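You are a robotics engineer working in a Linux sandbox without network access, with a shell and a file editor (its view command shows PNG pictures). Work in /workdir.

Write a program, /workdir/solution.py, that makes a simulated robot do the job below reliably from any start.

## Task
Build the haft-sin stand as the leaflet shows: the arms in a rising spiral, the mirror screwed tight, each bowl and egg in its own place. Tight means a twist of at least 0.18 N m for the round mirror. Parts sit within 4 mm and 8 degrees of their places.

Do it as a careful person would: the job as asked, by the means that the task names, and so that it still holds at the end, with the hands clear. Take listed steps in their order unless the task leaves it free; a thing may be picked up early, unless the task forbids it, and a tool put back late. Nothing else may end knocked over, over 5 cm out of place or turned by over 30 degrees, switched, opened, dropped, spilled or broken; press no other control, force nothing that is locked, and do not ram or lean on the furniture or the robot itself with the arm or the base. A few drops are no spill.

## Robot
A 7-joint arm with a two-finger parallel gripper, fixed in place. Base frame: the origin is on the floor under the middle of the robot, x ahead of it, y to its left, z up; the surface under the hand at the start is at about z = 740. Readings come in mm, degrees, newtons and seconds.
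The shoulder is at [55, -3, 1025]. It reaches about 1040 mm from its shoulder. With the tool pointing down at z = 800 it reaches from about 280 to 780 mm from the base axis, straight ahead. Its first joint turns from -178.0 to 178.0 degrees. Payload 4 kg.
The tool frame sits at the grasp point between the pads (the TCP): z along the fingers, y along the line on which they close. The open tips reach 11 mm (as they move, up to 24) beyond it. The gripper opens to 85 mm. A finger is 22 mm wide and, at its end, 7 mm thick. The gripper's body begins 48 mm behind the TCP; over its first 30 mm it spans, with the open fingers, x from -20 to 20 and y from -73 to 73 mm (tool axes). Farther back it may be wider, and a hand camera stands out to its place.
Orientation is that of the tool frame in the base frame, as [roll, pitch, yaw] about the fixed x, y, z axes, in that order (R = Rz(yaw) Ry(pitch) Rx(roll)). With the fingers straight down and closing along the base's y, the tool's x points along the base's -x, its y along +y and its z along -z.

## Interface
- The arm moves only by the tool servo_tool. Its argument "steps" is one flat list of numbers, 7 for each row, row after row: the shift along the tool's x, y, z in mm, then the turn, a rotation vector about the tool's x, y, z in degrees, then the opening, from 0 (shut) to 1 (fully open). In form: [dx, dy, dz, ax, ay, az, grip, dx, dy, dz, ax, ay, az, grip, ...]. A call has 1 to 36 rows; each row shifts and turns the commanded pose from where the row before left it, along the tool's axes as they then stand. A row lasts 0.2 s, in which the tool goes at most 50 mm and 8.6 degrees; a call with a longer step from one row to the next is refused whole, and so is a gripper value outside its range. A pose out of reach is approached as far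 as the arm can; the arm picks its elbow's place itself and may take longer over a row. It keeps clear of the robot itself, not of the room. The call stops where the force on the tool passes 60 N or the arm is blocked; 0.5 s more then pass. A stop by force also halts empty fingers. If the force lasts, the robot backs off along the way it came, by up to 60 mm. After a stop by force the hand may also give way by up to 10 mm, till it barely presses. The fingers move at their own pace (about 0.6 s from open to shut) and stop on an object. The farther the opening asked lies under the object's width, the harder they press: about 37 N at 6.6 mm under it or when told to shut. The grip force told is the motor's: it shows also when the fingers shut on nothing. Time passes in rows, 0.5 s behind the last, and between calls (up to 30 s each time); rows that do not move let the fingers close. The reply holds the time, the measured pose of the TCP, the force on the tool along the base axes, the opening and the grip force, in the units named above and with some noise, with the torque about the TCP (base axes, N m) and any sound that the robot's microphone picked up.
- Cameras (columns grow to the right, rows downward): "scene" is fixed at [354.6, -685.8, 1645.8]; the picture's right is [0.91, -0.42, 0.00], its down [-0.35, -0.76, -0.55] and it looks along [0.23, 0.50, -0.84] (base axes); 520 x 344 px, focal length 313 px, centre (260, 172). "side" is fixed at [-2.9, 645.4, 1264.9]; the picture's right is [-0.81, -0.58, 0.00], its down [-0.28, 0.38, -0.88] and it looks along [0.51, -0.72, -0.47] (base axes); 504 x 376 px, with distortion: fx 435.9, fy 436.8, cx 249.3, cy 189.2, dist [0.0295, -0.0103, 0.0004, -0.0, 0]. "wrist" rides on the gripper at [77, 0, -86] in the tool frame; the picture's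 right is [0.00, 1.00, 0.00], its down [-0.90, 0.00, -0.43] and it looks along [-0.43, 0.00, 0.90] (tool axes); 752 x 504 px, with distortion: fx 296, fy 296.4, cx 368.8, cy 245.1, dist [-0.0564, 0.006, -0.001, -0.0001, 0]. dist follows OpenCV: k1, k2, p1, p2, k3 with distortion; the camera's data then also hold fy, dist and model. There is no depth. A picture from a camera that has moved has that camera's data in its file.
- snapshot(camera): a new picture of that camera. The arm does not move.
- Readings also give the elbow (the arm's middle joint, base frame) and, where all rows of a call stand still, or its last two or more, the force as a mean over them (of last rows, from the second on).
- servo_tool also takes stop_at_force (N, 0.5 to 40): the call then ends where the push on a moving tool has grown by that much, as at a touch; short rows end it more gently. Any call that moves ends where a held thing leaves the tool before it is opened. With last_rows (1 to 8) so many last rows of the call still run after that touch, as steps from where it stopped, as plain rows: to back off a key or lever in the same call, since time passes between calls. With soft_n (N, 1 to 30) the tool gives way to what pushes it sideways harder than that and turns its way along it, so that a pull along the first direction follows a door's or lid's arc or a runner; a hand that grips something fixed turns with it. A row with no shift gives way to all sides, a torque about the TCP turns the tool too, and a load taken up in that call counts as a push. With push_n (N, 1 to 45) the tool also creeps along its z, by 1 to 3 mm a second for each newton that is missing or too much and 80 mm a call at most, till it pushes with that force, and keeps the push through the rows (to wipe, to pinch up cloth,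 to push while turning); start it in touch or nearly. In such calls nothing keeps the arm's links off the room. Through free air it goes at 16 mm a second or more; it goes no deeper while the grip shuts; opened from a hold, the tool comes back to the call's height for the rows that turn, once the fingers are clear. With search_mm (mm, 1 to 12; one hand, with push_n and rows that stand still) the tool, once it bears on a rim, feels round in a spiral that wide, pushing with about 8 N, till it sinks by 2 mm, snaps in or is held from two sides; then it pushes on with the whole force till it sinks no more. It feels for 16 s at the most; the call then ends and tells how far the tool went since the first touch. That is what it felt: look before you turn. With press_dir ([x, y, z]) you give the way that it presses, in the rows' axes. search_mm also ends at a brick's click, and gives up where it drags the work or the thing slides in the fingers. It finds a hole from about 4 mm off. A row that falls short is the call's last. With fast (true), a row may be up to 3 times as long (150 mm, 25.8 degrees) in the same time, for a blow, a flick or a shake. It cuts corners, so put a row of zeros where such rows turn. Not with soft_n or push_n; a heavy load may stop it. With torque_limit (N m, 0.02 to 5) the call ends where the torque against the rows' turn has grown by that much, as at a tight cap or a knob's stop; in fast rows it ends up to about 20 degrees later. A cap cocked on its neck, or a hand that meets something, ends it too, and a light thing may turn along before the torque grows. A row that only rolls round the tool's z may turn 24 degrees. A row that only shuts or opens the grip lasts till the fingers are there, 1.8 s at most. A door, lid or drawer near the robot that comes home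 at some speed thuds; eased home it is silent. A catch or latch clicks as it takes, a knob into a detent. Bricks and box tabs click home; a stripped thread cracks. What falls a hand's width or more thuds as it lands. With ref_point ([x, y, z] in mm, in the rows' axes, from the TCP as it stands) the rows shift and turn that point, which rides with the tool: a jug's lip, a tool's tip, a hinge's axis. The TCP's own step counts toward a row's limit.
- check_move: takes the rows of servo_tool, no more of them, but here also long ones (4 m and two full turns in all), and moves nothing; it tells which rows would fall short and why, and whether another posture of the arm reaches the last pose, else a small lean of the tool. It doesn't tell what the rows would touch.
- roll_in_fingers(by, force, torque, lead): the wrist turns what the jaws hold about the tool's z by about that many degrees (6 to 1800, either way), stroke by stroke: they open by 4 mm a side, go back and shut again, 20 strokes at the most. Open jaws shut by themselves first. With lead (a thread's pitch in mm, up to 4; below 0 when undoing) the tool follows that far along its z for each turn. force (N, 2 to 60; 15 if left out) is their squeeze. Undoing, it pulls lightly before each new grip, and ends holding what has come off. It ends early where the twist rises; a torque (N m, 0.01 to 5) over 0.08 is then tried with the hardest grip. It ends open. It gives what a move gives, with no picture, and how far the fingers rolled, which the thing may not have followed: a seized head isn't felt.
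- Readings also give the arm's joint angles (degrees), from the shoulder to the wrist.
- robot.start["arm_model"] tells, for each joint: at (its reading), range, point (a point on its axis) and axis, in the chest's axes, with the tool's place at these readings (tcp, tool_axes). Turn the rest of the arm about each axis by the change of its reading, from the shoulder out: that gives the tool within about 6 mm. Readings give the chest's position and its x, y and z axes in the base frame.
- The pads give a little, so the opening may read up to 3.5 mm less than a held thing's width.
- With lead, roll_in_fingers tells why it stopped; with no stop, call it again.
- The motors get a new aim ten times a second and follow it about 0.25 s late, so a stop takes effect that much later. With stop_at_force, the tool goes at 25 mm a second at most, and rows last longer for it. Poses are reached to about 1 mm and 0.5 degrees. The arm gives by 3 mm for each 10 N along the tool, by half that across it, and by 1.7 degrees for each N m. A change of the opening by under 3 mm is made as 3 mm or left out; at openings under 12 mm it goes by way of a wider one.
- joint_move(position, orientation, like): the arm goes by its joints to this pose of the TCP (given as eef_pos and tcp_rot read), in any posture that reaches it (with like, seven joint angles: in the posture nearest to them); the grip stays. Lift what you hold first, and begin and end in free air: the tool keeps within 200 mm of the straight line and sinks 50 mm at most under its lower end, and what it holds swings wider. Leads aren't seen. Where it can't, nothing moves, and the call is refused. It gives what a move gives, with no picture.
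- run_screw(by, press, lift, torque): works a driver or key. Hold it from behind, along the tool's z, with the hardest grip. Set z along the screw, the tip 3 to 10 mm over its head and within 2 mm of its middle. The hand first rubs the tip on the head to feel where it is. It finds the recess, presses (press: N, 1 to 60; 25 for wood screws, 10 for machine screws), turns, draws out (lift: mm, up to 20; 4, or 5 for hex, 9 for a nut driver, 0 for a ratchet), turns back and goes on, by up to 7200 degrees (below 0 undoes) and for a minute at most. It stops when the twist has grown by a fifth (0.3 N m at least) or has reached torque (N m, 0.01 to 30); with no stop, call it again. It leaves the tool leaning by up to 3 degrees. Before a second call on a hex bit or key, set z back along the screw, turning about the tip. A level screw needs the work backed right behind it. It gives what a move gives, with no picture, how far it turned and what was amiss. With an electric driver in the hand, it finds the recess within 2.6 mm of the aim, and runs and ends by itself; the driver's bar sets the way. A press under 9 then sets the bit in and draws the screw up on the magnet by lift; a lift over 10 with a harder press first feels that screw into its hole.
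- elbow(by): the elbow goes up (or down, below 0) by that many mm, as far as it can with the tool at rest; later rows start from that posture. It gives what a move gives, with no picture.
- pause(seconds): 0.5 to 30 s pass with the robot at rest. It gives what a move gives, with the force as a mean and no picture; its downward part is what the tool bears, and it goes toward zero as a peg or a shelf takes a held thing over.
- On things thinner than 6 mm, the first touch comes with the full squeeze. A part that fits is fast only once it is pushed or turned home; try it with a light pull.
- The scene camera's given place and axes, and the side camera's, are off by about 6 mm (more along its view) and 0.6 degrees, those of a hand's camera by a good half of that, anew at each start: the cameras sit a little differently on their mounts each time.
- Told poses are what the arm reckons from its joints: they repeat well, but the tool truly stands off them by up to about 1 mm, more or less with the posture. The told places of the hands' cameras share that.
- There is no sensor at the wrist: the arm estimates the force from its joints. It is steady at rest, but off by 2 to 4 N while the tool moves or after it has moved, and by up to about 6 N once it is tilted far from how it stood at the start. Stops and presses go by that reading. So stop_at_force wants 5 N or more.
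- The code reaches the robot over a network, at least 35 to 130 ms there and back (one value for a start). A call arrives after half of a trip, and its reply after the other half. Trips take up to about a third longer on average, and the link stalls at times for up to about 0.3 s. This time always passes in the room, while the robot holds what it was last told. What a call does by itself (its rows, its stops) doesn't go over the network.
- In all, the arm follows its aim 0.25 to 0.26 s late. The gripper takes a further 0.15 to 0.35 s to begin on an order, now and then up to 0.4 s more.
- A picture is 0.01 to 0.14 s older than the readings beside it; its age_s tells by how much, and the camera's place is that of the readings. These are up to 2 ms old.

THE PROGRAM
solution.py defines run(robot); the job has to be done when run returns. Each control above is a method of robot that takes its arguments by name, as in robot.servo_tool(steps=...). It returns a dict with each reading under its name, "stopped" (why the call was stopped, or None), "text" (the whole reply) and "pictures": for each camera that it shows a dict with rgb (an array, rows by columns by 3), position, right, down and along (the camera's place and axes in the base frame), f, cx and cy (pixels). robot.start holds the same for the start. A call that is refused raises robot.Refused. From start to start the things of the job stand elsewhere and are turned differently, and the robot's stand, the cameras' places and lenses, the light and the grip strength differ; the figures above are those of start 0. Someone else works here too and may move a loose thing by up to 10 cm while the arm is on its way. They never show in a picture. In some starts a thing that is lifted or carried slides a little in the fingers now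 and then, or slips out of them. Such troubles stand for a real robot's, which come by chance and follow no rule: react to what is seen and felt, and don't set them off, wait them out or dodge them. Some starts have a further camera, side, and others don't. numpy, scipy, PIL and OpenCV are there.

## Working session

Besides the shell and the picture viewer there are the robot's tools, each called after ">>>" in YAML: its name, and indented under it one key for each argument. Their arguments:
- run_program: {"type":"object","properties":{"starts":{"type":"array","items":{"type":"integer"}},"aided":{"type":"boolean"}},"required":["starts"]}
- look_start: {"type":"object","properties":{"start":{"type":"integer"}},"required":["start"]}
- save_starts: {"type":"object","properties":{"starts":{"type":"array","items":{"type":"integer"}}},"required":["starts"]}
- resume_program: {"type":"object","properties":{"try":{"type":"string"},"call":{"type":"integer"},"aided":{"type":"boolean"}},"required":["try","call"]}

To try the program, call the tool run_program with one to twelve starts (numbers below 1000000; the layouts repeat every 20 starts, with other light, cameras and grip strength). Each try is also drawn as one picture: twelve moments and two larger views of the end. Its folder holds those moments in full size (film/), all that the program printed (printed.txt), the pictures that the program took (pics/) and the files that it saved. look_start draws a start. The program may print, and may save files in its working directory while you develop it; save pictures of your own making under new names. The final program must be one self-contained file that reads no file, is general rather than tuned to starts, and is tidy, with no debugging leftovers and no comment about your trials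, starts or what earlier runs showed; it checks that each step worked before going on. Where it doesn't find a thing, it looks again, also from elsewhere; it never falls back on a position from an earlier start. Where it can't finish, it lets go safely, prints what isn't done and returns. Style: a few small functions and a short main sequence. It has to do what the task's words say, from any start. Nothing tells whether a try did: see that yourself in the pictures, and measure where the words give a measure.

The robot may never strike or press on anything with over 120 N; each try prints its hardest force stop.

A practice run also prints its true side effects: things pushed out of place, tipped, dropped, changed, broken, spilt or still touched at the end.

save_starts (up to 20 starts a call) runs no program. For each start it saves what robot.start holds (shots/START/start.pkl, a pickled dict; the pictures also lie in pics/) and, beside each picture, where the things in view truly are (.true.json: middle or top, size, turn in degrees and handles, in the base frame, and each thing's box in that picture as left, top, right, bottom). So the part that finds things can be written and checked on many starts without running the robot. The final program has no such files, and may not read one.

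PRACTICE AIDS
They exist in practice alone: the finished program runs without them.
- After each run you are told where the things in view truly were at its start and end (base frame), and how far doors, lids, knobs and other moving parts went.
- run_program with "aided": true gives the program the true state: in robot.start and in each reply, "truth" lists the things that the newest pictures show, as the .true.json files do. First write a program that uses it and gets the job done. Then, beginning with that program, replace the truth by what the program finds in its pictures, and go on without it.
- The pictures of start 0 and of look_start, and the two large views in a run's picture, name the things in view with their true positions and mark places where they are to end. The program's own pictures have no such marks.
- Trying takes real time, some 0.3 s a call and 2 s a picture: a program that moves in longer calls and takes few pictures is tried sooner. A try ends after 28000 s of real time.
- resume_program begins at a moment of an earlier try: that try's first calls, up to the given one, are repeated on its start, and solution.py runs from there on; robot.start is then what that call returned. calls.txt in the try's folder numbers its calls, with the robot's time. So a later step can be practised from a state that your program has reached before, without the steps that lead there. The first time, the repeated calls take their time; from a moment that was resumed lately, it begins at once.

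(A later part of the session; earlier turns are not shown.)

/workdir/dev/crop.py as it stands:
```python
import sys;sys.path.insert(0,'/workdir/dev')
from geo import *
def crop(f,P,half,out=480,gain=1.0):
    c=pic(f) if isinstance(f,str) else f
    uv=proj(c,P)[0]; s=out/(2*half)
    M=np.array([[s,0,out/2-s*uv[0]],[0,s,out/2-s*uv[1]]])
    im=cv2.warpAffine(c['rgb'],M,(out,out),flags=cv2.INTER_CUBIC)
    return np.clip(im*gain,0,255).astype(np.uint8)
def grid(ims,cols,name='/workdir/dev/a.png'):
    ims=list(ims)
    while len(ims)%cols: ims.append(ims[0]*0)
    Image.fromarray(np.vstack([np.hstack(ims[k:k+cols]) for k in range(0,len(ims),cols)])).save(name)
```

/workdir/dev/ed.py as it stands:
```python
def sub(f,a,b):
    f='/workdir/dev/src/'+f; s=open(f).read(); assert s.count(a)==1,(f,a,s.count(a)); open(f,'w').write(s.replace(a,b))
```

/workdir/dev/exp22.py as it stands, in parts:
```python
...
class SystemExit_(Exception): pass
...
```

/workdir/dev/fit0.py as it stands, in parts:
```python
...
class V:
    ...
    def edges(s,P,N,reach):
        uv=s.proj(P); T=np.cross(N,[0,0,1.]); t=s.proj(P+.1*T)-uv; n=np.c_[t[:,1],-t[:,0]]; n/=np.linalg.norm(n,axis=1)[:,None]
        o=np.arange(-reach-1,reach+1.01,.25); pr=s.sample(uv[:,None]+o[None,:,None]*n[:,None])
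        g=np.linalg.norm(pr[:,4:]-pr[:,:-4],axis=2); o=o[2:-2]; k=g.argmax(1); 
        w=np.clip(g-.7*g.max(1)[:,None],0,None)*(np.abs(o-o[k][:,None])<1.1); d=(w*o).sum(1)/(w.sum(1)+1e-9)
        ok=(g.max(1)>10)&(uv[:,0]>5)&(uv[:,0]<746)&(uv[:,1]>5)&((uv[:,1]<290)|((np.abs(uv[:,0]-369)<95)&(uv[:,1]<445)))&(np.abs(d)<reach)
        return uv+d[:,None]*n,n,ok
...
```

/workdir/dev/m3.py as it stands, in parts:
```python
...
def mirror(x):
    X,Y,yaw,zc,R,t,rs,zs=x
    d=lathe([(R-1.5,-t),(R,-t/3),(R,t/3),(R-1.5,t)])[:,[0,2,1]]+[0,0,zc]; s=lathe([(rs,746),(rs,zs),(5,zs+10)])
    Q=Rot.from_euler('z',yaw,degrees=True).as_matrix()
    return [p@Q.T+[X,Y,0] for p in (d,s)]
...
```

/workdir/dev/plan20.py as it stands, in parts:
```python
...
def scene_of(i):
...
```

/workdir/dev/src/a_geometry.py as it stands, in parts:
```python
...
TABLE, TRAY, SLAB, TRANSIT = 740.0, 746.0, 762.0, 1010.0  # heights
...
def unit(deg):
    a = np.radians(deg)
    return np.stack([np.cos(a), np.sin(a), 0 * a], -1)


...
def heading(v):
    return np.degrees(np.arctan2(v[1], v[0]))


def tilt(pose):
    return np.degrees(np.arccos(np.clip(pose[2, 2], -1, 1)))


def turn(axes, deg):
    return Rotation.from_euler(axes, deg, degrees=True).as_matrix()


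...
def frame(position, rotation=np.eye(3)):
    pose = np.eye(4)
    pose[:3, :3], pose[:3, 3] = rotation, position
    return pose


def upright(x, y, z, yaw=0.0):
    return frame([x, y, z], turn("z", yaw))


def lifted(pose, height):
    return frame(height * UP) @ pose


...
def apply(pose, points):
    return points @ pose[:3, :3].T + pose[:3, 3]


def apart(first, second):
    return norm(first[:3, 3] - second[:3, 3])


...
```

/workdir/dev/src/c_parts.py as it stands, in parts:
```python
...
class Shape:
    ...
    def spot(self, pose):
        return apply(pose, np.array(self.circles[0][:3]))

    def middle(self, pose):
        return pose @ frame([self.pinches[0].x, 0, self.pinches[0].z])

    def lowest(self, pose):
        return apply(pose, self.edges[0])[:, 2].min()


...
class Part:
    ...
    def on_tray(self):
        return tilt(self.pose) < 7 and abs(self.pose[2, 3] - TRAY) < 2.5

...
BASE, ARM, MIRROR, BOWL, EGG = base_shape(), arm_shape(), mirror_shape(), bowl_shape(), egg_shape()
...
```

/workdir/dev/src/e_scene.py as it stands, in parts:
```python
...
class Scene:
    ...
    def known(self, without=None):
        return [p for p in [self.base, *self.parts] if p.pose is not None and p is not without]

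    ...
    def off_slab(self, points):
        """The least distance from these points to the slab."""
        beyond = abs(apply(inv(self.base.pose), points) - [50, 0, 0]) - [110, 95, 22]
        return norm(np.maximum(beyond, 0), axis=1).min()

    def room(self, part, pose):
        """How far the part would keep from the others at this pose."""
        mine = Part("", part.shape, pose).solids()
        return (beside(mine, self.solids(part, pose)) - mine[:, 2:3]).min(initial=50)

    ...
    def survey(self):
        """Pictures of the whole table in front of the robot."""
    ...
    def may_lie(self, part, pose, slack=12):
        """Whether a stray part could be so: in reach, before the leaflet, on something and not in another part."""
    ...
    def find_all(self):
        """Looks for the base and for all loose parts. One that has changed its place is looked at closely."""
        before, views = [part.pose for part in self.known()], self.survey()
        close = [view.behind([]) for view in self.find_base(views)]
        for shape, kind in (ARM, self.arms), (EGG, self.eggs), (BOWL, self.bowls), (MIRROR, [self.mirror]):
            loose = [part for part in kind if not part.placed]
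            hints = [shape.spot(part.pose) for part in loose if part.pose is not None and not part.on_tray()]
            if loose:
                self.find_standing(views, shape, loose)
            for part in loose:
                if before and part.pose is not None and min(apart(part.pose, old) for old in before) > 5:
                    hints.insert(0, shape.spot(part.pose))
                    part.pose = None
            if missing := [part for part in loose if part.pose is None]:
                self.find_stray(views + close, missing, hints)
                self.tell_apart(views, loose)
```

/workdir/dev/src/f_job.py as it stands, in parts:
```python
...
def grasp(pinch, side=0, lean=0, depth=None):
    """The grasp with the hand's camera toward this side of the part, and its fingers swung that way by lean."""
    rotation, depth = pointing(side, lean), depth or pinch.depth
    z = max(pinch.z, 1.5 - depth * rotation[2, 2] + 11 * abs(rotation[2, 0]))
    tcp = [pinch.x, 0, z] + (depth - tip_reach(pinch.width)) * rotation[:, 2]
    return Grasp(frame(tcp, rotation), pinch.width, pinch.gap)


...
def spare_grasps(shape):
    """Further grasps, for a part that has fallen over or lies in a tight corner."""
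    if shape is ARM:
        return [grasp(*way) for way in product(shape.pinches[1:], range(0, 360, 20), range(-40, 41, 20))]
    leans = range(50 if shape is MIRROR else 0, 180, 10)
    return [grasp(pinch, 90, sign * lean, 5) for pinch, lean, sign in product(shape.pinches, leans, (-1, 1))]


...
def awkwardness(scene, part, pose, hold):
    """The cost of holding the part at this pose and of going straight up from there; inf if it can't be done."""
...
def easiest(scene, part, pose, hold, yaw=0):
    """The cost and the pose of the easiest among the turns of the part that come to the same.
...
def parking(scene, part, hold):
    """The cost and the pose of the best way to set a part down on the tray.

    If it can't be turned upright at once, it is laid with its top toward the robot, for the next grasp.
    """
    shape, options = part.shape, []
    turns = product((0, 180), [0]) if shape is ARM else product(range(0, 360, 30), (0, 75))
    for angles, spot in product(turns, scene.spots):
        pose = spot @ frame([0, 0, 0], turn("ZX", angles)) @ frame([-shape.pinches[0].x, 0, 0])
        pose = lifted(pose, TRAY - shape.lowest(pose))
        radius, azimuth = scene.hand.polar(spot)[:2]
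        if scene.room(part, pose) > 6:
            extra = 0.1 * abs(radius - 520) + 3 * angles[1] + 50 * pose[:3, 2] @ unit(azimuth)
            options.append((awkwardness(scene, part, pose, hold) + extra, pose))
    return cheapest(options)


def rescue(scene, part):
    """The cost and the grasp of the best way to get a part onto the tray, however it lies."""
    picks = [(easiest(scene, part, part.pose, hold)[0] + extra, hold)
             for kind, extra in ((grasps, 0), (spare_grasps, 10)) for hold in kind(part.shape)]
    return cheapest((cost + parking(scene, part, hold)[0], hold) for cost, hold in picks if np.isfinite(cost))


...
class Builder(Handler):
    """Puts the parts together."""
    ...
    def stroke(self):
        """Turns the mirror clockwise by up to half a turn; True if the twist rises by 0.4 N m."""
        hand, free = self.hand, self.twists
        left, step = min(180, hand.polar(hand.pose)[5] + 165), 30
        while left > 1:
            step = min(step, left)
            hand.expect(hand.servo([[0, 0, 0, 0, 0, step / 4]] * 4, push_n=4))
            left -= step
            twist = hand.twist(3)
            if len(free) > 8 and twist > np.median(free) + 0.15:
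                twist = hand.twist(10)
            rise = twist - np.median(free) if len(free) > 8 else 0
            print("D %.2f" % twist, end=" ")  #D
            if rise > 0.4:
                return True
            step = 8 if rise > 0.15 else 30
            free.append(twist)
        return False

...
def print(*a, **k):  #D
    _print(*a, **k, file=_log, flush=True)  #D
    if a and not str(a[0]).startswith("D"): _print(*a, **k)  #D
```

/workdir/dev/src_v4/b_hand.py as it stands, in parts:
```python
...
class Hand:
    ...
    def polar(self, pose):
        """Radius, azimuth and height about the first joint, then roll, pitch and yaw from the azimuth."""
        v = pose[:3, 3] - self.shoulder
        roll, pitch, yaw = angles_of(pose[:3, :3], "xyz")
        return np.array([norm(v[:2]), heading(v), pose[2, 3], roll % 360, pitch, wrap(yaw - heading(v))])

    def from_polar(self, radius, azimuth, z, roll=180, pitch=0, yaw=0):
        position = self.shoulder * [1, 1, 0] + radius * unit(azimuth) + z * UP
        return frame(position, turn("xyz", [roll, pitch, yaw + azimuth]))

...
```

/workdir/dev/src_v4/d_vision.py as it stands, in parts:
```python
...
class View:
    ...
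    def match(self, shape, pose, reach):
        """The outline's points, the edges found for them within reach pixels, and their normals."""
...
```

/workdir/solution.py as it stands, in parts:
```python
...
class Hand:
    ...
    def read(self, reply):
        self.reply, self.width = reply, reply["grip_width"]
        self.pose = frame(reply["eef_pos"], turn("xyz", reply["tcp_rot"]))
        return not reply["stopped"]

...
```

```bash
cd /workdir; cat > dev/tw.py <<'E'
import glob, re, numpy as np
for f in sorted(glob.glob('runs/0[34]*/log.txt')):
    L=[l for l in open(f) if re.match(r'D -?\d\.\d\d ', l)]
    if len(L)<8: continue
    strokes=[[float(x) for x in re.findall(r'D (-?\d\.\d\d) ', l)] for l in L]
    tw=[]; worst5=-9; worst1=-9; fire=None
    for i,s in enumerate(strokes):
        for j,t in enumerate(s):
            free=np.median(tw) if len(tw)>8 else np.inf
            tw.append(t)
            if i<8: worst5=max(worst5,np.mean(tw[-5:])-free); worst1=max(worst1,t-free)
            elif fire is None and (t>free+.4 or np.mean(tw[-5:])>free+.25): fire=(i,j,len(s),round(t-free,2))
    print(f[5:16], 'free: max1 %.2f max5 %.2f'%(worst1,worst5), 'fires', fire)
E
python dev/tw.py; head -c 600 dev/exp22.py | cut -c1-200; echo; grep -v "^ *[0-9S]\|b'" dev/exp22.py | cut -c1-160 | tail -20
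```

```text
031_start10 free: max1 0.13 max5 0.03 fires (8, 6, 7, np.float64(0.47))
031_start12 free: max1 0.19 max5 0.07 fires (8, 7, 8, np.float64(0.44))
031_start13 free: max1 0.18 max5 0.08 fires (8, 6, 7, np.float64(0.75))
031_start14 free: max1 0.12 max5 0.03 fires (8, 5, 6, np.float64(0.44))
031_start15 free: max1 0.21 max5 0.07 fires (8, 5, 6, np.float64(0.53))
031_start16 free: max1 0.09 max5 0.01 fires (8, 7, 8, np.float64(0.56))
031_start7/ free: max1 0.16 max5 0.09 fires (8, 5, 6, np.float64(0.51))
031_start8/ free: max1 0.10 max5 0.03 fires (8, 3, 4, np.float64(0.47))
031_start9/ free: max1 0.10 max5 0.03 fires (8, 5, 7, np.float64(0.36))
036_start16 free: max1 0.12 max5 0.04 fires (8, 4, 5, np.float64(0.6))
036_start5/ free: max1 0.20 max5 0.07 fires (8, 3, 4, np.float64(0.6))
036_start9/ free: max1 0.09 max5 0.03 fires (8, 4, 5, np.float64(0.49))
037_start36 free: max1 0.16 max5 0.06 fires (8, 4, 5, np.float64(0.54))
037_start37 free: max1 0.22 max5 0.10 fires (8, 6, 7, np.float64(0.47))
037_start38 free: max1 0.15 max5 0.00 fires (8, 3, 4, np.float64(0.46))
037_start39 free: max1 0.12 max5 0.03 fires (8, 6, 7, np.float64(0.41))
038_start62 free: max1 0.11 max5 0.02 fires (8, 3, 4, np.float64(0.51))
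038_start63 free: max1 0.16 max5 0.07 fires (8, 2, 3, np.float64(0.41))
038_start65 free: max1 0.18 max5 0.09 fires (8, 4, 5, np.float64(0.5))
038_start66 free: max1 0.13 max5 0.02 fires (8, 6, 7, np.float64(0.53))
038_start67 free: max1 0.09 max5 0.03 fires (8, 6, 7, np.float64(0.51))
038_start68 free: max1 0.44 max5 0.14 fires (9, 1, 2, np.float64(0.69))
038_start70 free: max1 0.16 max5 0.07 fires (8, 5, 6, np.float64(0.54))
045_start84 free: max1 0.17 max5 0.05 fires (8, 6, 7, np.float64(0.51))
STATES = {896: b'\x80\x04\x95\x19\x13\x00\x00\x00\x00\x00\x00}\x94(\x8c\x05parts\x94]\x94(\x8c\x16numpy._core.multiarray\x94\x8c\x0c_reconstruct\x94\x93\x94\x8c\x05numpy\x94\x8c\x07ndarray\x94\x93\x94

MAXT, ROUNDS = 4, 6
_start = debug_start
def debug_start(b):
    global RESUME
    RESUME = STATES[min(STATES, key=lambda k: abs(k - b.hand.reply["time_s"]))]
    _start(b)
_build = Builder.build
def build(self):
    print("build reached", [p.name for p in self.scene.parts if p.pose is None])
    if all(p.pose is not None for p in self.scene.parts) and not self.scene.arms[-1].placed and not self.scene.arms[1].placed: raise SystemExit_()
    _build(self)
class SystemExit_(Exception): pass
Builder.build = build
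_run = run
def run(robot):
    try: _run(robot)
    except SystemExit_: pass
```

```bash
cd /workdir/dev; python - <<'E'
from ed import sub
sub('f_job.py', '''        """Turns the mirror clockwise by up to half a turn; True if the twist rises by 0.4 N m."""
        hand, free = self.hand, self.twists
''', '''        """Turns the mirror clockwise by up to half a turn; True if the twist rises by 0.4 N m, or stays high."""
        hand, twists = self.hand, self.twists
''')
sub('f_job.py', '''            twist = hand.twist(3)
            if len(free) > 8 and twist > np.median(free) + 0.15:
                twist = hand.twist(10)
            rise = twist - np.median(free) if len(free) > 8 else 0
            print("D %.2f" % twist, end=" ")  #D
            if rise > 0.4:
                return True
            step = 8 if rise > 0.15 else 30
            free.append(twist)
''', '''            free, twist = np.median(twists) if len(twists) > 8 else np.inf, hand.twist(3)
            twists.append(hand.twist(10) if twist > free + 0.15 else twist)
            print("D %.2f" % twists[-1], end=" ")  #D
            if twists[-1] > free + 0.4 or np.mean(twists[-5:]) > free + 0.25:
                return True
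            step = 8 if twists[-1] > free + 0.15 else 30
''')
E
cat > /tmp/e23.py <<'E'
import re
s=open('/workdir/dev/exp22.py').read()
s=s.replace('''and not self.scene.arms[-1].placed and not self.scene.arms[1].placed: raise SystemExit_()''','''and all(a.placed for a in self.scene.arms): raise SystemExit_()''')
s+='''
_addm = Builder.add_mirror
def add_mirror(self): raise SystemExit_()
Builder.add_mirror = add_mirror
'''
open('/workdir/dev/exp23.py','w').write(s)
E
python /tmp/e23.py; cd ..; dev/build.sh dev/exp23.py; python -m py_compile solution.py && echo ok
```

```text
1407 solution.py
ok
```

>>> resume_program:
  try: "043_start84"
  call: 458

```text
start 84: the program ran to its end; ended at 2973 s after 896 calls; force stops 0; side effects: none; picture: runs/046_start84/film.png
truly, at the start (base frame, mm): marble base middle [558.0, -91.0, 814.0], turned -100.0 degrees; ring arm middle [390.0, 284.0, 753.0], turned -179.0 degrees; ring arm middle [389.0, 220.0, 753.0], turned 1.0 degrees; ring arm middle [392.0, 157.0, 753.0], turned -179.0 degrees; ring arm middle [386.0, 347.0, 753.0], turned 1.0 degrees; ring arm middle [552.0, 350.0, 753.0], turned -179.0 degrees; ring arm middle [551.0, 287.0, 753.0], turned 1.0 degrees; ring arm middle [555.0, 224.0, 753.0], turned -179.0 degrees; small bowl of garlic middle [579.0, -508.0, 776.0], turned -92.0 degrees; small bowl of wheat sprouts middle [494.0, -418.0, 774.0], turned -92.0 degrees; small bowl of samanu pudding middle [585.0, -335.0, 762.0], turned -92.0 degrees; small bowl of senjed berries middle [409.0, -329.0, 766.0], turned -92.0 degrees; small bowl of apple middle [491.0, -505.0, 776.0], turned -92.0 degrees; small bowl of sumac middle [582.0, -421.0, 766.0], turned -92.0 degrees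; small bowl of coins middle [497.0, -332.0, 764.0], turned -92.0 degrees; red painted egg middle [333.0, -444.0, 773.0], turned -92.0 degrees
truly, at the end (base frame, mm): marble base middle [566.0, -82.0, 814.0], turned -95.0 degrees; ring arm middle [629.0, -44.0, 854.0], turned 73.0 degrees; ring arm middle [572.0, -83.0, 782.0], turned 176.0 degrees; ring arm middle [586.0, -118.0, 796.0], turned -133.0 degrees; ring arm middle [653.0, -108.0, 825.0], turned -30.0 degrees; ring arm middle [622.0, -129.0, 810.0], turned -81.0 degrees; ring arm middle [656.0, -70.0, 839.0], turned 21.0 degrees; ring arm middle [530.0, 34.0, 764.0], turned -110.0 degrees; small bowl of garlic middle [579.0, -508.0, 776.0], turned -92.0 degrees; small bowl of wheat sprouts middle [491.0, -417.0, 774.0], turned -95.0 degrees; small bowl of samanu pudding middle [585.0, -335.0, 762.0], turned -92.0 degrees; small bowl of senjed berries middle [409.0, -329.0, 766.0], turned -92.0 degrees; small bowl of apple middle [491.0, -505.0, 776.0], turned -92.0 degrees; small bowl of sumac middle [582.0, -421.0, 766.0], turned -92.0 degrees; small bowl of coins middle [497.0, -332.0, 764.0], turned -92.0 degrees; red painted egg middle [333.0, -444.0, 773.0], turned -92.0 degrees
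Not done: an arm is not in place; the mirror is not in place; sprouts is not in place; samanu is not in place; senjed is not in place; garlic is not in place; apple is not in place; sumac is not in place; coins is not in place; yellow egg is not in place; blue egg is not in place; red egg is not in place; pink egg is not in place; the mirror is not tight
```

```bash
cd /workdir; cat runs/046_start84/log.txt | grep -v "^D egg\|^D yellow\|^D uts\|^D sprouts" | cut -c1-200 | head -120
```

```text
D inspect 0.77 [ -5.5 -13.3   5.2]
D   sits the mirror 0.21 [-3.  -0.6 -2.1]
D   arm 0.72 [-0.3 -0.3  0.   0.   0.   0.6]
D   arm 0.73 [-0.8 -0.6  0.   0.   0.   0.3]
D   arm 0.77 [-1.3  0.2  0.   0.   0.   0.2]
D   arm 0.77 [-1.1 -0.   0.   0.   0.   0.5]
D   arm 0.81 [-0.6 -0.   0.   0.   0.   0.7]
D   arm 0.83 [0.3 0.3 0.  0.  0.  0.3]
D   arm 0.06 [ 0.2 -0.   0.   0.   0.   0.3]
D arm 0.64 [ 545.5   71.9 -110.3]; 
D   close an arm 0.76 0.52 [518.5   1.9 780.6] 17 739 True
D ror 0.42 [ 517.8 -259.3  160.5]; 
D   close the mirror 0.74 0.41 [ 519.3 -249.2  752.9] 100 739 True
D pick the mirror 11.0 28 [522. -28. 772. 182. -20. -76.] 1144.7
D   locate 0.75 0.75 [0.1 1.5 2.2]
D   locate 0.77 0.75 [0.  0.3 0.3]
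D   locate 0.78 0.73 [-0.3  1.   2.2]
D   grip 28.0 42.3 [-0.1  0.2  0.3 -0.   0.2  0.2]
D   park 189 75 [464.  47. 782. 180.   5.  14.]
D   carry [851, 851, 919, 924, 924, 924, 895, 892, 835, 816, 810, 810, 811, 813, 813, 813, 813, 813, 813, 813]
D   lower 1.2 [-0.4 -0.2 -1.2 -0.3 -0.2  0.1] [1.2, -2.7, -0.5] True
D inspect 0.87 [-0.3  0.   0. ]
D arm 0.49 [ 544.3   72.9 -108.6]; 

D   close the mirror 0.75 0.32 [374.6 327.4 759.1] 97 743 True
D pick the mirror 15.7 28 [455.  45. 777. 200. -17.  13.] 1400.7
D   locate 0.62 0.62 [ 1.1 -4.6  6.4]
D   locate 0.71 0.68 [-0.1  0.7  9.2]
D   locate 0.68 0.71 [-0.   1.2 -0.4]
D   grip 28.0 42.5 [-0.4  0.4 -0.  -0.1  0.2  0. ]
D   park 189 75 [464.  47. 782. 180.   5.  14.]
D   carry [809, 813, 813, 813]
D   lower -3.8 [ 0.6 -0.3  3.7  0.   0.1  0.2] [-0.2, -0.9, 0.0] True
D inspect 0.84 [0. 0. 0.]
D arm 0.58 [ 546.1   72.8 -111.3]; 
D   close pink egg 0.87 0.87 [ 335.1 -381.2  774.8] 0 745 True
D ror 0.44 [797.3 556.2 175. ]; 
D   close the mirror 0.2 0.13 [796.3 547.7 778.4] 104 761 False
D   close the mirror 0.78 0.35 [376.9 330.6 759.1] 99 745 True
D pick the mirror 8.6 28 [456.  46. 778. 179. -19.  12.] 1802.1
D   locate 0.74 0.74 [ 0.5 -0.3  1.5]
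D   locate 0.75 0.74 [-0.2  0.3 -0.2]
D   locate 0.77 0.78 [-0.1 -0.8 -0.3]
D   grip 28.0 43.1 [ 0.2 -0.3 -0.5 -0.2 -0.1  0.3]
D   park 189 75 [464.  47. 782. 180.   5.  14.]
D   carry [809, 813, 813, 813]
D   lower -0.9 [-0.1  0.9  0.9  0.  -0.3 -0. ] [1.1, -1.0, 0.8] True
D inspect 0.85 [ 0. -0.  0.]
D arm 0.58 [ 546.    72.7 -111.4]; 
D ror 0.43 [758.8 621.3 141. ]; 
D   close the mirror 0.23 0.15 [763.3 616.5 748. ] 93 734 False
D   close the mirror 0.77 0.32 [375.7 327.6 758.7] 101 744 True
D pick the mirror 6.5 28 [456.  46. 778. 175. -11.  15.] 2145.1
D   locate 0.68 0.68 [0.1 0.  0.2]
D   locate 0.73 0.72 [-0.   0.4 -2.6]
D   locate 0.75 0.77 [ 0.  -0.6  1. ]
D   grip 28.0 42.9 [ 0.4  0.6 -0.6  0.2  0.  -0.2]
D   park 193 75 [468.  47. 781. 180.  15.  14.]
D   carry [811, 811, 812, 812, 812]
D   lower -0.6 [ 0.9  0.5  0.3 -0.1 -0.   0.2] [1.9, -1.5, 1.2] True
D inspect 0.85 [-0.  -0.1  0. ]
D arm 0.55 [ 545.8   72.7 -109.9]; 
D   close senjed 0.64 0.67 [ 491.9 -504.2  770.4] 177 768 False
D   close garlic 0.72 0.64 [ 490.1 -505.   781.7] 9 746 True
D   close apple 0.8 0.7 [ 490.4 -505.2  777.3] 3 743 True
D ror 0.5 [802.9 553.3 174.6]; 
D   close the mirror 0.26 0.14 [817.4 540.9 765. ] 89 751 False
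D   close the mirror 0.76 0.32 [373.3 328.2 758.6] 101 743 True
D pick the mirror 7.0 28 [454.  47. 778. 171. -11.  14.] 2574.5
D   locate 0.68 0.68 [ 0.2  0.5 -2.5]
D   locate 0.73 0.71 [-0.1  0.2 -1.1]
D   locate 0.75 0.77 [-0.2  0.9 -3.2]
D   grip 28.0 43.3 [-0.   0.4 -0.2  0.2  0.  -0.1]
D   park 193 75 [468.  47. 781. 180.  15.  14.]
D   carry [811, 811, 812, 812, 812]
D   lower 0.3 [ 0.1  0.3 -0.4  0.1  0.1  0.4] [0.8, -0.8, 0.6] True
D inspect 0.83 [-0.   0.1 -0. ]
D arm 0.56 [ 546.1   71.9 -110.9]; 
D   close sprouts 0.77 0.73 [ 579.  -507.9  772.8] 15 737 True
D   close senjed 0.78 0.77 [ 579.4 -507.1  778.1] 4 744 True
D   close garlic 0.8 0.79 [ 579.  -507.8  778.1] 2 745 True
D samanu 7; garlic 3; apple 3; sumac 4; coins 5;

D   close the mirror 0.76 0.37 [372.8 326.2 758.5] 102 742 True
D pick the mirror 7.3 28 [452.  47. 778. 171. -12.  15.] 2904.6
D   locate 0.69 0.69 [ 0.3  0.6 -2.1]
D   locate 0.73 0.7 [-0.1 -0.1  0.1]
D   locate 0.71 0.69 [-0.1 -1.   0.4]
D   grip 27.6 42.7 [ 0.  -0.4  0.3  0.3 -0.1 -0.1]
D   park 193 75 [468.  47. 781. 180.  15.  14.]
D   carry [812, 812, 812, 812, 812]
D   lower -1.9 [ 1.1  0.3  1.6 -0.   0.1  0.2] [1.4, -0.9, 2.1] True
Not done: an arm is not in place; the mirror is not in place; sprouts is not in place; samanu is not in place; senjed is not in place; garlic is not in place; apple is not in place; sumac is not in pl
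```

View /workdir/runs/046_start84/film.png

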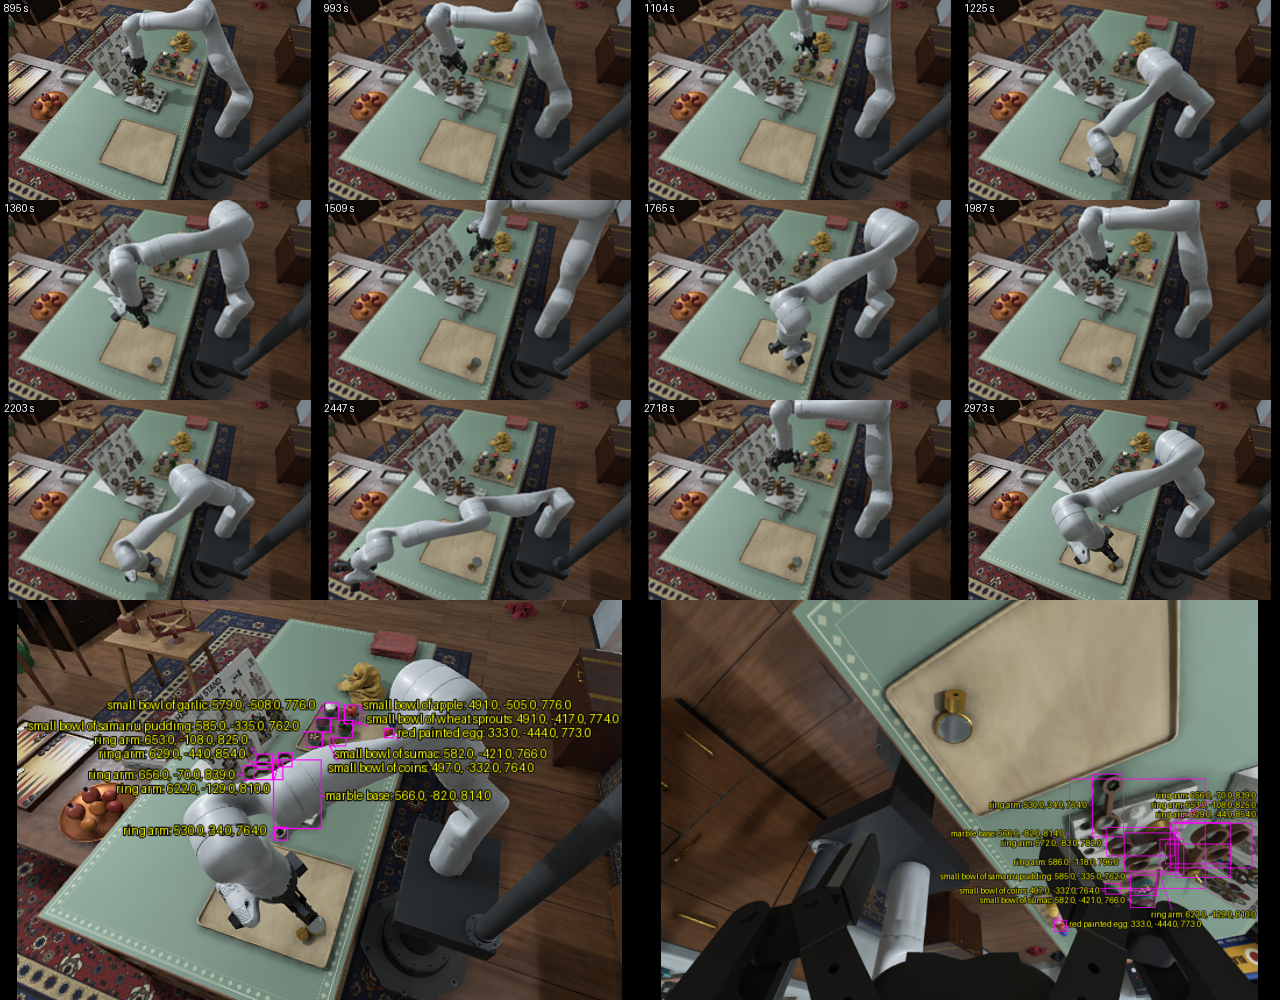

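```bash
cd /workdir; ls dev/*.py | tr '\n' ' '; ls shots | head -30 | tr '\n' ' '; ls -t dev/*.py | head -8; cat dev/build.sh
```

```text
dev/collect.py dev/crop.py dev/ed.py dev/exp1.py dev/exp20.py dev/exp21.py dev/exp22.py dev/exp23.py dev/final_v1.py dev/fit0.py dev/geo.py dev/leaf.py dev/lf.py dev/lib.py dev/lib0.py dev/logf.py dev/m1.py dev/m2.py dev/m3.py dev/m4.py dev/mont.py dev/motion.py dev/pl.py dev/plan20.py dev/probe.py dev/snaps.py dev/strip.py dev/t1.py dev/t2.py dev/testhead.py dev/truth.py dev/tw.py dev/v1.py dev/v10.py dev/v11.py dev/v12.py dev/v13.py dev/v14.py dev/v15.py dev/v2.py dev/v3.py dev/v4.py dev/v5.py dev/v6.py dev/v7.py dev/v8.py dev/v9.py dev/w1.py dev/w10.py dev/w11.py dev/w12.py dev/w13.py dev/w14.py dev/w15.py dev/w16.py dev/w17.py dev/w18.py dev/w19.py dev/w2.py dev/w20.py dev/w21.py dev/w22.py dev/w23.py dev/w24.py dev/w25.py dev/w26.py dev/w27.py dev/w28.py dev/w29.py dev/w3.py dev/w30.py dev/w31.py dev/w32.py dev/w33.py dev/w34.py dev/w4.py dev/w5.py dev/w6.py dev/w7.py dev/w8.py dev/w9.py 0 1 10 11 12 13 14 15 16 17 18 19 2 3 4 5 6 7 8 9 dev/exp23.py
dev/tw.py
dev/exp22.py
dev/w34.py
dev/w33.py
dev/w32.py
dev/plan20.py
dev/strip.py
#!/bin/bash
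cd /workdir; cat dev/src/*.py > solution.py
if [ "$1" = final ]; then sed -i '/#D$/d' solution.py; elif [ -n "$1" ]; then cat "$1" >> solution.py; fi
python -m py_compile solution.py && wc -l solution.py; rm -rf __pycache__
```

```bash
cd /workdir; cut -c1-200 dev/w34.py | head -50; echo ------; cut -c1-200 dev/w33.py | head -40
```

```text
from plan20 import *
def state(run,layout,placed,extra):
    b=scene_of(layout); sc=b.scene; eye=Eye0()
    near=[view(eye,f) for f in files(run)[13:20]]
    B=fit(near,BASE,sc.base.pose,reaches=(8,6,4,2.5,1.5,1.5),mount=True); print(xyyaw(B),six(eye.mount))
    sc.base.pose=B
    spots=extra.pop('spots',None) or [ARM.middle(a.pose) for a in sc.arms]
    for k in range(placed): sc.arms[k].pose=B@upright(0,0,36+14*k,k*360/7); sc.arms[k].placed=True
    return sc,dict(mount=eye.mount,spots=spots,tight=False,**extra)
def pack(sc,d): return pickle.dumps(dict(parts=[(p.pose,p.placed) for p in [sc.base,*sc.arms,*sc.parts[7:]]],**d))
S={}
sc,d=state('043_start84',4,7,dict(opening=0,holding=7)); h=grasps(MIRROR)[0]; d['hold']=(h.tool,h.width,h.gap)
sc.mirror.pose=sc.base.pose@upright(0,0,155); S[896]=pack(sc,d)
d.update(opening=85,holding=None); S[907]=pack(sc,d)
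arm=lambda x,y,yaw: upright(*(np.array([x,y])-44.2*unit(yaw)[:2]),746,yaw)
sc,d=state('043_start82',2,1,dict(opening=0,holding=None,spots=[ARM.middle(arm(104,771,-136)),ARM.middle(arm(191,680,-136))]))
for a,p in zip(sc.arms[1:],[(191,680,-136),(29,612,-136),(70,565,44),(116,521,-136),(-17,657,44),(146,724,44)]): a.pose=arm(*p)
S[363]=pack(sc,d)
s=open('exp21.py').read()
open('exp22.py','w').write("STATES = "+repr(S)+"\n"+s[s.index('MAXT'):].replace('not self.scene.bowls[-1].placed','not self.scene.arms[-1].placed and not self.scene.arms[1].placed'))
------
from plan20 import *
run='043_start84'
b=scene_of(4); sc=b.scene; eye=Eye0()
near=[view(eye,f) for f in files(run)[13:20]]
B0=fit(near,BASE,sc.base.pose,reaches=(8,6,4,2.5,1.5,1.5),mount=True); print(xyyaw(B0),[round(support([v],BASE,B0),2) for v in near],six(eye.mount))
for a in sc.arms: sc.spots.append(ARM.middle(a.pose))
B=upright(*(np.array([564,-75])+50*unit(-3)[:2]),740,-183)
vs=[view(eye,f) for f in snaps(run,1030,1070)]
s,B=best_fit(vs,BASE,[B],lattice(4.5)); print(s,xyyaw(B)); sc.base.pose=B
for k,a in enumerate(sc.arms): a.pose=B@upright(0,0,36+14*k,k*360/7); a.placed=True
sv=[view(eye,f) for f in snaps(run,905,1030)]
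top=sc.arms[6]; print(best_fit(vs,ARM,[top.pose],play=(1,1,0,0,0,4),reaches=(8,4,2.5,1.5))[0])
s,p=free_fit(vs,ARM,ARM.circles[0],ARM.spot(top.pose),range(-18,19,6),6); print('arm',s,six(inv(top.pose)@p),tilt(p)); top.pose=p; top.placed=False; print(sc.may_lie(top,p))
r=search_anywhere(sv+vs,MIRROR)[:4]
for s,p in r: print('mirror',round(s,2),MIRROR.spot(p),tilt(p),sc.may_lie(sc.mirror,p))
sc.mirror.pose=r[0][1]
for part in top,sc.mirror:
    cs=[(easiest(sc,part,part.pose,h)[0],h.width) for h in grasps(part.shape)+spare_grasps(part.shape)]
    print({w:round(min(c for c,x in cs if x==w),1) for w in set(x for _,x in cs)})
    c,h=rescue(sc,part); print(c,h and (h.width,b.hand.polar(part.pose@h.tool)))
pickle.dump(dict(parts=[(B,False)]+[(B@upright(0,0,36+14*k,k*360/7),True) for k in range(7)]+[(p.pose,False) for p in sc.parts[7:]],mount=eye.mount,spots=sc.spots,tight=False,opening=85,holding=None,B
```

```bash
cd /workdir/dev; head -30 plan20.py | cut -c1-200; cat > w35.py <<'E'
from plan20 import *
b=scene_of(4); sc=b.scene; hand=b.hand
sc.spots=[ARM.middle(a.pose) for a in sc.arms]
B=sc.base.pose
for k,a in enumerate(sc.arms): a.pose=B@upright(0,0,36+14*k,k*360/7); a.placed=True
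m=sc.mirror
az=hand.polar(frame([375,328,759]))[1]
for dyaw in (0,45,90,180):
  R=turn("ZX",[az-90+dyaw,100])
  pose=frame([375,328,759],R)@frame([0,0,-18]); pose=lifted(pose,TRAY-MIRROR.lowest(pose)); m.pose=pose
  print('dyaw',dyaw,'top dir',pose[:3,2], 'spot',MIRROR.spot(pose))
  for h in spare_grasps(MIRROR):
    c,p=easiest(sc,m,pose,h)
    ang=np.degrees(np.arctan2(h.tool[1,2],-h.tool[2,2]))
    if np.isfinite(c):
        pc,pp=parking(sc,m,h)
        print('  w',h.width,'lean',round(ang),'pick',round(c,1),'tilt',round(180-tilt(p@h.tool)),'cam up',(p@h.tool)[2,0]>0,'park',round(pc),round(tilt(pp)))
for h in spare_grasps(MIRROR):
    ang=np.degrees(np.arctan2(h.tool[1,2],-h.tool[2,2]))
    if abs(ang)<75:
        cs=[awkwardness(sc,m,upright(*s[:2,3],TRAY,y),h) for s in sc.spots for y in range(0,360,30)]
        print('upright w',h.width,round(ang),round(min(cs),1), (h.tool)[2,0]>0)
E
OMP_NUM_THREADS=1 python w35.py
```

```text
from lib import *
import pickle, warnings
class R:
    def __init__(s,i): s.start=pickle.load(open(f'/workdir/shots/{i}/start.pkl','rb'))
def scene_of(i):
    b=Builder(R(i)); sc=b.scene; T=truth(i)
    t=[t for t in T if 'base' in t['name']][0]
    sc.base.pose=upright(*(np.array(t['centre'][:2])+50*unit(t['yaw']+90)[:2]),740,t['yaw']-90)
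    for a,t in zip(sc.arms,[t for t in T if 'arm' in t['name']]): a.pose=upright(*(np.array(t['centre'][:2])-44.2*unit(t['yaw'])[:2]),746,t['yaw'])
    bo=[t for t in T if 'bowl' in t['name']]
    for p in sc.bowls: p.pose=upright(*[t for t in bo if p.name in t['name']][0]['centre'][:2],746)
    F=upright(*np.mean([t['centre'][:2] for t in bo],0),746,bo[0]['yaw']+90)
    sc.mirror.pose=F@upright(-114,-68,0,90)
    for p,y in zip(sc.eggs,(-107.5,19,-44,83)): p.pose=F@upright(-186,y,0)
    return b
ARMS=0
if __name__=='__main__':
  for i in ([int(a) for a in sys.argv[1:]] or range(20)):
    b=scene_of(i); sc=b.scene; B=sc.base.pose; out=[]
    if any(a.pose is None for a in sc.arms): print(i,'arms missing'); continue
    for level in range(7 if ARMS else 0):
        places=[upright(0,0,36+14*k,k*360/7) for k in range(level,7)]; arms=sc.arms[level:]
        table=costs(sc,arms,[B@p for p in places]).min(2)
        j=linear_sum_assignment(np.minimum(table,1000-np.arange(len(arms))).T)[1][0]; arm=arms[j]
        sc.arms.remove(arm); sc.arms.insert(level,arm); out.append(table[j,0]); sc.spots.append(arm.pose@frame([43,0,0])); arm.pose=B@places[0]; arm.placed=True
    for k,a in enumerate(sc.arms): a.pose=B@upright(0,0,36+14*k,k*360/7); a.placed=True
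    goal=b.wound_back(B@upright(0,0,138,168)); out.append(costs(sc,[sc.mirror],[goal]).min()-6*grasps(MIRROR)[0].tool[2,3])
    tool=goal@grasps(MIRROR)[0].tool; h=b.hand; far=[norm(lifted(tool,z)[:3,3]+h.wrist*UP-h.shoulder)-h.upper-h.fore for z in (0,22,82)]
    sc.mirror.pose=goal; sc.mirror.placed=True
    for p in sc.bowls+sc.eggs:
dyaw 0 top dir [-0.68 -0.71 -0.17] spot [375.   328.   759.79]
  w 28 lean -90 pick 5.7 tilt 10 cam up True park 192 75
  w 28 lean -100 pick 3.4 tilt 0 cam up False park 197 75
  w 28 lean -110 pick 9.3 tilt 10 cam up False park 203 75
  w 28 lean -120 pick 17.4 tilt 20 cam up False park 265 75Traceback (most recent call last):
  File "/workdir/dev/w35.py", line 17, in <module>
    print('  w',h.width,'lean',round(ang),'pick',round(c,1),'tilt',round(180-tilt(p@h.tool)),'cam up',(p@h.tool)[2,0]>0,'park',round(pc),round(tilt(pp)))
                                                                                                                               ~~~~~^^^^
OverflowError: cannot convert float infinity to integer
```

```bash
cd /workdir/dev; sed -i "s/'park',round(pc),round(tilt(pp)))/'park',round(pc,0),pp is not None and round(tilt(pp)))/" w35.py; OMP_NUM_THREADS=1 python w35.py
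```

```text
dyaw 0 top dir [-0.68 -0.71 -0.17] spot [375.   328.   759.79]
  w 28 lean -90 pick 5.7 tilt 10 cam up True park 192.0 75
  w 28 lean -100 pick 3.4 tilt 0 cam up False park 197.0 75
  w 28 lean -110 pick 9.3 tilt 10 cam up False park 203.0 75
  w 28 lean -120 pick 17.4 tilt 20 cam up False park 265.0 75
  w 28 lean -130 pick 25.2 tilt 30 cam up False park inf 0
  w 28 lean -140 pick 33.6 tilt 40 cam up False park inf 0
  w 54 lean -90 pick 7.5 tilt 10 cam up True park 195.0 75
  w 54 lean -100 pick 5.4 tilt 0 cam up False park 199.0 75
  w 54 lean -110 pick 9.4 tilt 10 cam up False park 203.0 75
  w 54 lean -120 pick 64.8 tilt 20 cam up False park 210.0 75
  w 54 lean -130 pick 113.7 tilt 30 cam up False park inf 0
dyaw 45 top dir [ 0.02 -0.98 -0.17] spot [375.   328.   759.79]
  w 28 lean -60 pick 20.0 tilt 40 cam up True park 186.0 75
  w 28 lean 60 pick 20.5 tilt 40 cam up False park inf 0
  w 28 lean -70 pick 15.2 tilt 30 cam up True park 185.0 75
  w 28 lean 70 pick 15.6 tilt 30 cam up False park inf 0
  w 28 lean -80 pick 11.6 tilt 20 cam up True park 189.0 75
  w 28 lean 80 pick 12.1 tilt 20 cam up False park inf 0
  w 28 lean -90 pick 8.1 tilt 10 cam up True park 192.0 75
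  w 28 lean 90 pick 8.6 tilt 10 cam up False park inf 0
  w 28 lean -100 pick 4.6 tilt 0 cam up False park 197.0 75
  w 28 lean 100 pick 5.1 tilt 0 cam up True park inf 0
  w 28 lean -110 pick 7.2 tilt 10 cam up False park 203.0 75
  w 28 lean 110 pick 7.6 tilt 10 cam up True park inf 0
  w 28 lean -120 pick 9.8 tilt 20 cam up False park 265.0 75
  w 28 lean 120 pick 10.2 tilt 20 cam up True park inf 0
  w 28 lean -130 pick 12.6 tilt 30 cam up False park inf 0
  w 28 lean 130 pick 13.0 tilt 30 cam up True park inf 0
  w 28 lean -140 pick 15.9 tilt 40 cam up False park inf 0
  w 28 lean 140 pick 16.4 tilt 40 cam up True park inf 0
  w 28 lean 150 pick 19.8 tilt 50 cam up True park inf 0
  w 54 lean -70 pick 106.2 tilt 30 cam up True park 185.0 75
  w 54 lean 70 pick 106.7 tilt 30 cam up False park inf 0
  w 54 lean -80 pick 61.6 tilt 20 cam up True park 190.0 75
  w 54 lean 80 pick 62.0 tilt 20 cam up False park inf 0
  w 54 lean -90 pick 10.6 tilt 10 cam up True park 195.0 75
  w 54 lean 90 pick 11.0 tilt 10 cam up False park inf 0
  w 54 lean -100 pick 7.1 tilt 0 cam up False park 199.0 75
  w 54 lean 100 pick 7.5 tilt 0 cam up True park inf 0
  w 54 lean -110 pick 9.6 tilt 10 cam up False park 203.0 75
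  w 54 lean 110 pick 10.0 tilt 10 cam up True park inf 0
  w 54 lean -120 pick 59.6 tilt 20 cam up False park 210.0 75
  w 54 lean 120 pick 60.0 tilt 20 cam up True park inf 0
  w 54 lean -130 pick 103.4 tilt 30 cam up False park inf 0
  w 54 lean 130 pick 103.9 tilt 30 cam up True park inf 0
dyaw 90 top dir [ 0.71 -0.68 -0.17] spot [375.   328.   759.79]
  w 28 lean -50 pick 44.0 tilt 50 cam up True park 191.0 75
  w 28 lean -60 pick 31.4 tilt 40 cam up True park 186.0 75
  w 28 lean 60 pick 44.3 tilt 40 cam up False park inf 0
  w 28 lean -70 pick 20.4 tilt 30 cam up True park 185.0 75
  w 28 lean 70 pick 34.2 tilt 30 cam up False park inf 0
  w 28 lean -80 pick 12.2 tilt 20 cam up True park 189.0 75
  w 28 lean 80 pick 24.2 tilt 20 cam up False park inf 0
  w 28 lean -90 pick 5.0 tilt 10 cam up True park 192.0 75
  w 28 lean 90 pick 16.7 tilt 10 cam up False park inf 0
  w 28 lean -100 pick 0.7 tilt 0 cam up False park 197.0 75
  w 28 lean 100 pick 8.5 tilt 0 cam up True park inf 0
  w 28 lean -110 pick 4.1 tilt 10 cam up False park 203.0 75
  w 28 lean 110 pick 5.9 tilt 10 cam up True park inf 0
  w 28 lean -120 pick 7.4 tilt 20 cam up False park 265.0 75
  w 28 lean 120 pick 7.4 tilt 20 cam up True park inf 0
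  w 28 lean -130 pick 10.6 tilt 30 cam up False park inf 0
  w 28 lean 130 pick 10.6 tilt 30 cam up True park inf 0
  w 28 lean -140 pick 13.7 tilt 40 cam up False park inf 0
  w 28 lean 140 pick 13.7 tilt 40 cam up True park inf 0
  w 28 lean 150 pick 16.6 tilt 50 cam up True park inf 0
  w 28 lean 160 pick 75.1 tilt 60 cam up True park inf 0
  w 54 lean -70 pick 108.9 tilt 30 cam up True park 185.0 75
  w 54 lean 70 pick 122.6 tilt 30 cam up False park inf 0
  w 54 lean -80 pick 59.6 tilt 20 cam up True park 190.0 75
  w 54 lean 80 pick 71.6 tilt 20 cam up False park inf 0
  w 54 lean -90 pick 6.0 tilt 10 cam up True park 195.0 75
  w 54 lean 90 pick 16.7 tilt 10 cam up False park inf 0
  w 54 lean -100 pick 1.9 tilt 0 cam up False park 199.0 75
  w 54 lean 100 pick 8.5 tilt 0 cam up True park inf 0
  w 54 lean -110 pick 5.1 tilt 10 cam up False park 203.0 75
  w 54 lean 110 pick 5.8 tilt 10 cam up True park inf 0
  w 54 lean -120 pick 55.6 tilt 20 cam up False park 210.0 75
  w 54 lean 120 pick 55.5 tilt 20 cam up True park inf 0
  w 54 lean -130 pick 99.7 tilt 30 cam up False park inf 0
  w 54 lean 130 pick 99.7 tilt 30 cam up True park inf 0
dyaw 180 top dir [ 0.68  0.71 -0.17] spot [375.   328.   759.79]
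  w 28 lean 60 pick 33.6 tilt 40 cam up False park inf 0
  w 28 lean 70 pick 25.2 tilt 30 cam up False park inf 0
  w 28 lean 80 pick 17.4 tilt 20 cam up False park inf 0
  w 28 lean 90 pick 9.3 tilt 10 cam up False park inf 0
  w 28 lean 100 pick 3.4 tilt 0 cam up True park inf 0
  w 28 lean 110 pick 5.7 tilt 10 cam up True park inf 0
  w 54 lean 70 pick 113.7 tilt 30 cam up False park inf 0
  w 54 lean 80 pick 64.8 tilt 20 cam up False park inf 0
  w 54 lean 90 pick 9.4 tilt 10 cam up False park inf 0
  w 54 lean 100 pick 5.4 tilt 0 cam up True park inf 0
  w 54 lean 110 pick 7.5 tilt 10 cam up True park inf 0
  w 54 lean 120 pick 57.9 tilt 20 cam up True park inf 0
upright w 28 -50 inf False
upright w 28 50 15.0 True
upright w 28 -60 inf False
upright w 28 60 inf True
upright w 28 -70 inf False
upright w 28 70 inf True
upright w 54 -50 15.0 False
upright w 54 50 15.0 True
upright w 54 -60 inf False
upright w 54 60 18.0 True
upright w 54 -70 inf False
upright w 54 70 inf True
```

```bash
cd /workdir/dev; head -20 lib.py | cut -c1-160; cat > w36.py <<'E'
from plan20 import *
import time
from multiprocessing import Pool
def trial(args):
    kind,seed=args
    rng=np.random.default_rng(seed); i=int(rng.integers(20))
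    b=scene_of(i); sc=b.scene; hand=b.hand
    if any(a.pose is None for a in sc.arms): return None
    sc.spots=[ARM.middle(a.pose) for a in sc.arms]; B=sc.base.pose
    for k,a in enumerate(sc.arms): a.pose=B@upright(0,0,36+14*k,k*360/7); a.placed=True
    part,rest,first={'mirror':(sc.mirror,100,100),'egg':(sc.eggs[0],98,98),'bowl':(sc.bowls[1],80,80),'bowl180':(sc.bowls[1],80,180),'garlic':(sc.bowls[3],85,150)}[kind]
    if part is not sc.mirror: sc.mirror.pose=B@upright(0,0,133); sc.mirror.placed=True
    a0,a1=hand.polar(part.pose),hand.polar(B); home=part.pose
    for _ in range(500):
        t=rng.uniform(); p=hand.from_polar(*(a0+(a1-a0)*t)[:2],0)[:3,3]+np.r_[rng.normal(0,50,2),0]
        pose=frame(p,turn('ZX',[rng.uniform(0,360),first])); pose=lifted(pose,TABLE+3-part.shape.lowest(pose))
        if sc.room(part,pose)>3 and sc.off_slab(apply(pose,part.shape.edges[0]))>3 and sc.may_lie(part,pose): break
    part.pose=pose; out=[]; t0=time.time()
    for n in range(4):
        c,h=rescue(sc,part)
        if not np.isfinite(c): out.append('X'); break
        c,p=parking(sc,part,h); out.append(round(tilt(p)))
        if tilt(p)<20: break
        yaw=heading(p[:3,2])+90
        q=frame(p[:3,3],turn('ZX',[yaw+rng.normal(0,8),rest])); part.pose=lifted(q,TRAY-part.shape.lowest(q))
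    return kind,tuple(out),time.time()-t0
if __name__=='__main__':
    from collections import Counter
    for kind in sys.argv[1:]:
        r=[x for x in Pool(8).map(trial,[(kind,s) for s in range(24)]) if x]
        print(kind,Counter(x[1] for x in r).most_common(),round(np.mean([x[2] for x in r])),'s',flush=True)
E
nproc; cd ..; dev/build.sh; cd dev; OMP_NUM_THREADS=1 timeout 550 python w36.py mirror egg bowl bowl180 garlic
```

```text
import sys,glob,json,time; sys.path.insert(0,'/workdir/dev')
exec(compile("".join(l for f in sorted(glob.glob("/workdir/dev/src/*.py")) for l in open(f) if not (l.startswith(("_log","_print","def print","    _print","    
from geo import pic
from crop import grid
from truth import truth
np.set_printoptions(precision=2,suppress=True,linewidth=160)
class Eye0: 
    def __init__(s,e=None): s.mount=np.eye(4) if e is None else nudge(np.array(e))
CAM=frame([77,0,-86],Rotation.from_matrix(np.array([[0,1,0],[-.9026,0,-.4305],[-.4305,0,.9026]]).T).as_matrix())
def view(eye,f,width=85):
    c=pic(f); told=frame(c['position'],Rotation.from_matrix(np.array([c['right'],c['down'],c['along']]).T).as_matrix())
    return View(eye,c,told@inv(CAM),width)
def files(run): return sorted(glob.glob(f'/workdir/runs/{run}/pics/*wrist.png'),key=lambda f:int(f.split('/')[-1].split('_')[0]))
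def draw(v,shape,pose,out=380,half=None):
    _,px,_=v.outline(shape,pose); 
    if not len(px): return np.zeros((out,out,3),np.uint8)
    uv=np.c_[px.real,px.imag]; c=(uv.min(0)+uv.max(0))/2; half=half or (uv.max(0)-uv.min(0)).max()*.65; s=out/(2*half)
    im=cv2.warpAffine(v.lens['rgb'],np.array([[s,0,out/2-s*c[0]],[0,s,out/2-s*c[1]]]),(out,out),flags=cv2.INTER_CUBIC)
    for q in (uv-c)*s+out/2: cv2.circle(im,(int(q[0]*16),int(q[1]*16)),16,(255,0,255),-1,cv2.LINE_AA,4)
    return im
2
1385 solution.py
mirror [((75, 75, 75, 75), 21), (('X',), 3)] 64 s
egg [((0,), 13), ((75, 0), 10), (('X',), 1)] 30 s
bowl [((0,), 18), ((75, 0), 6)] 37 s
bowl180 [(('X',), 24)] 12 s
```

```bash
cd /workdir/dev; python - <<'E'
from ed import sub
sub('f_job.py', '''    If it can't be turned upright at once, it is laid with its top toward the robot, for the next grasp.
''', '''    From a small tilt it settles on its foot. If it can't be turned that far at once, it is laid down with its top
    aslant toward the robot, for the next grasp.
''')
sub('f_job.py', '''product(range(0, 360, 30), (0, 75))''', '''product(range(0, 360, 30), (0, -10, 10, -75, 75))''')
sub('f_job.py', '''        if scene.room(part, pose) > 6:
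            extra = 0.1 * abs(radius - 520) + 3 * angles[1] + 50 * pose[:3, 2] @ unit(azimuth)
''', '''        if tilt(pose @ hold.tool) > 117 and scene.room(part, pose) > 6:
            extra = 0.1 * abs(radius - 520) + 3 * abs(angles[1]) + 50 * abs(pose[:3, 2] @ unit(azimuth) + 0.6)
''')
sub('e_scene.py', '''        before, views = [part.pose for part in self.known()], self.survey()
''', '''        known, views = self.known(), self.survey()
        stood = [part.pose for part in known if part.on_tray()]
''')
sub('e_scene.py', '''                if before and part.pose is not None and min(apart(part.pose, old) for old in before) > 5:
''', '''                if known and part.pose is not None and all(apart(part.pose, old) > 5 for old in stood):
''')
E
sed -i 's/Pool(8)/Pool(2)/; s/range(24)/range(16)/' w36.py; OMP_NUM_THREADS=1 timeout 570 python w36.py mirror egg
```

```text
mirror [((75, 10), 10), ((10,), 4), (('X',), 2)] 12 s
egg [((0,), 7), ((10,), 5), ((75, 0), 4)] 12 s
```

```bash
cd /workdir; dev/build.sh dev/exp23.py
```

```text
1409 solution.py
```

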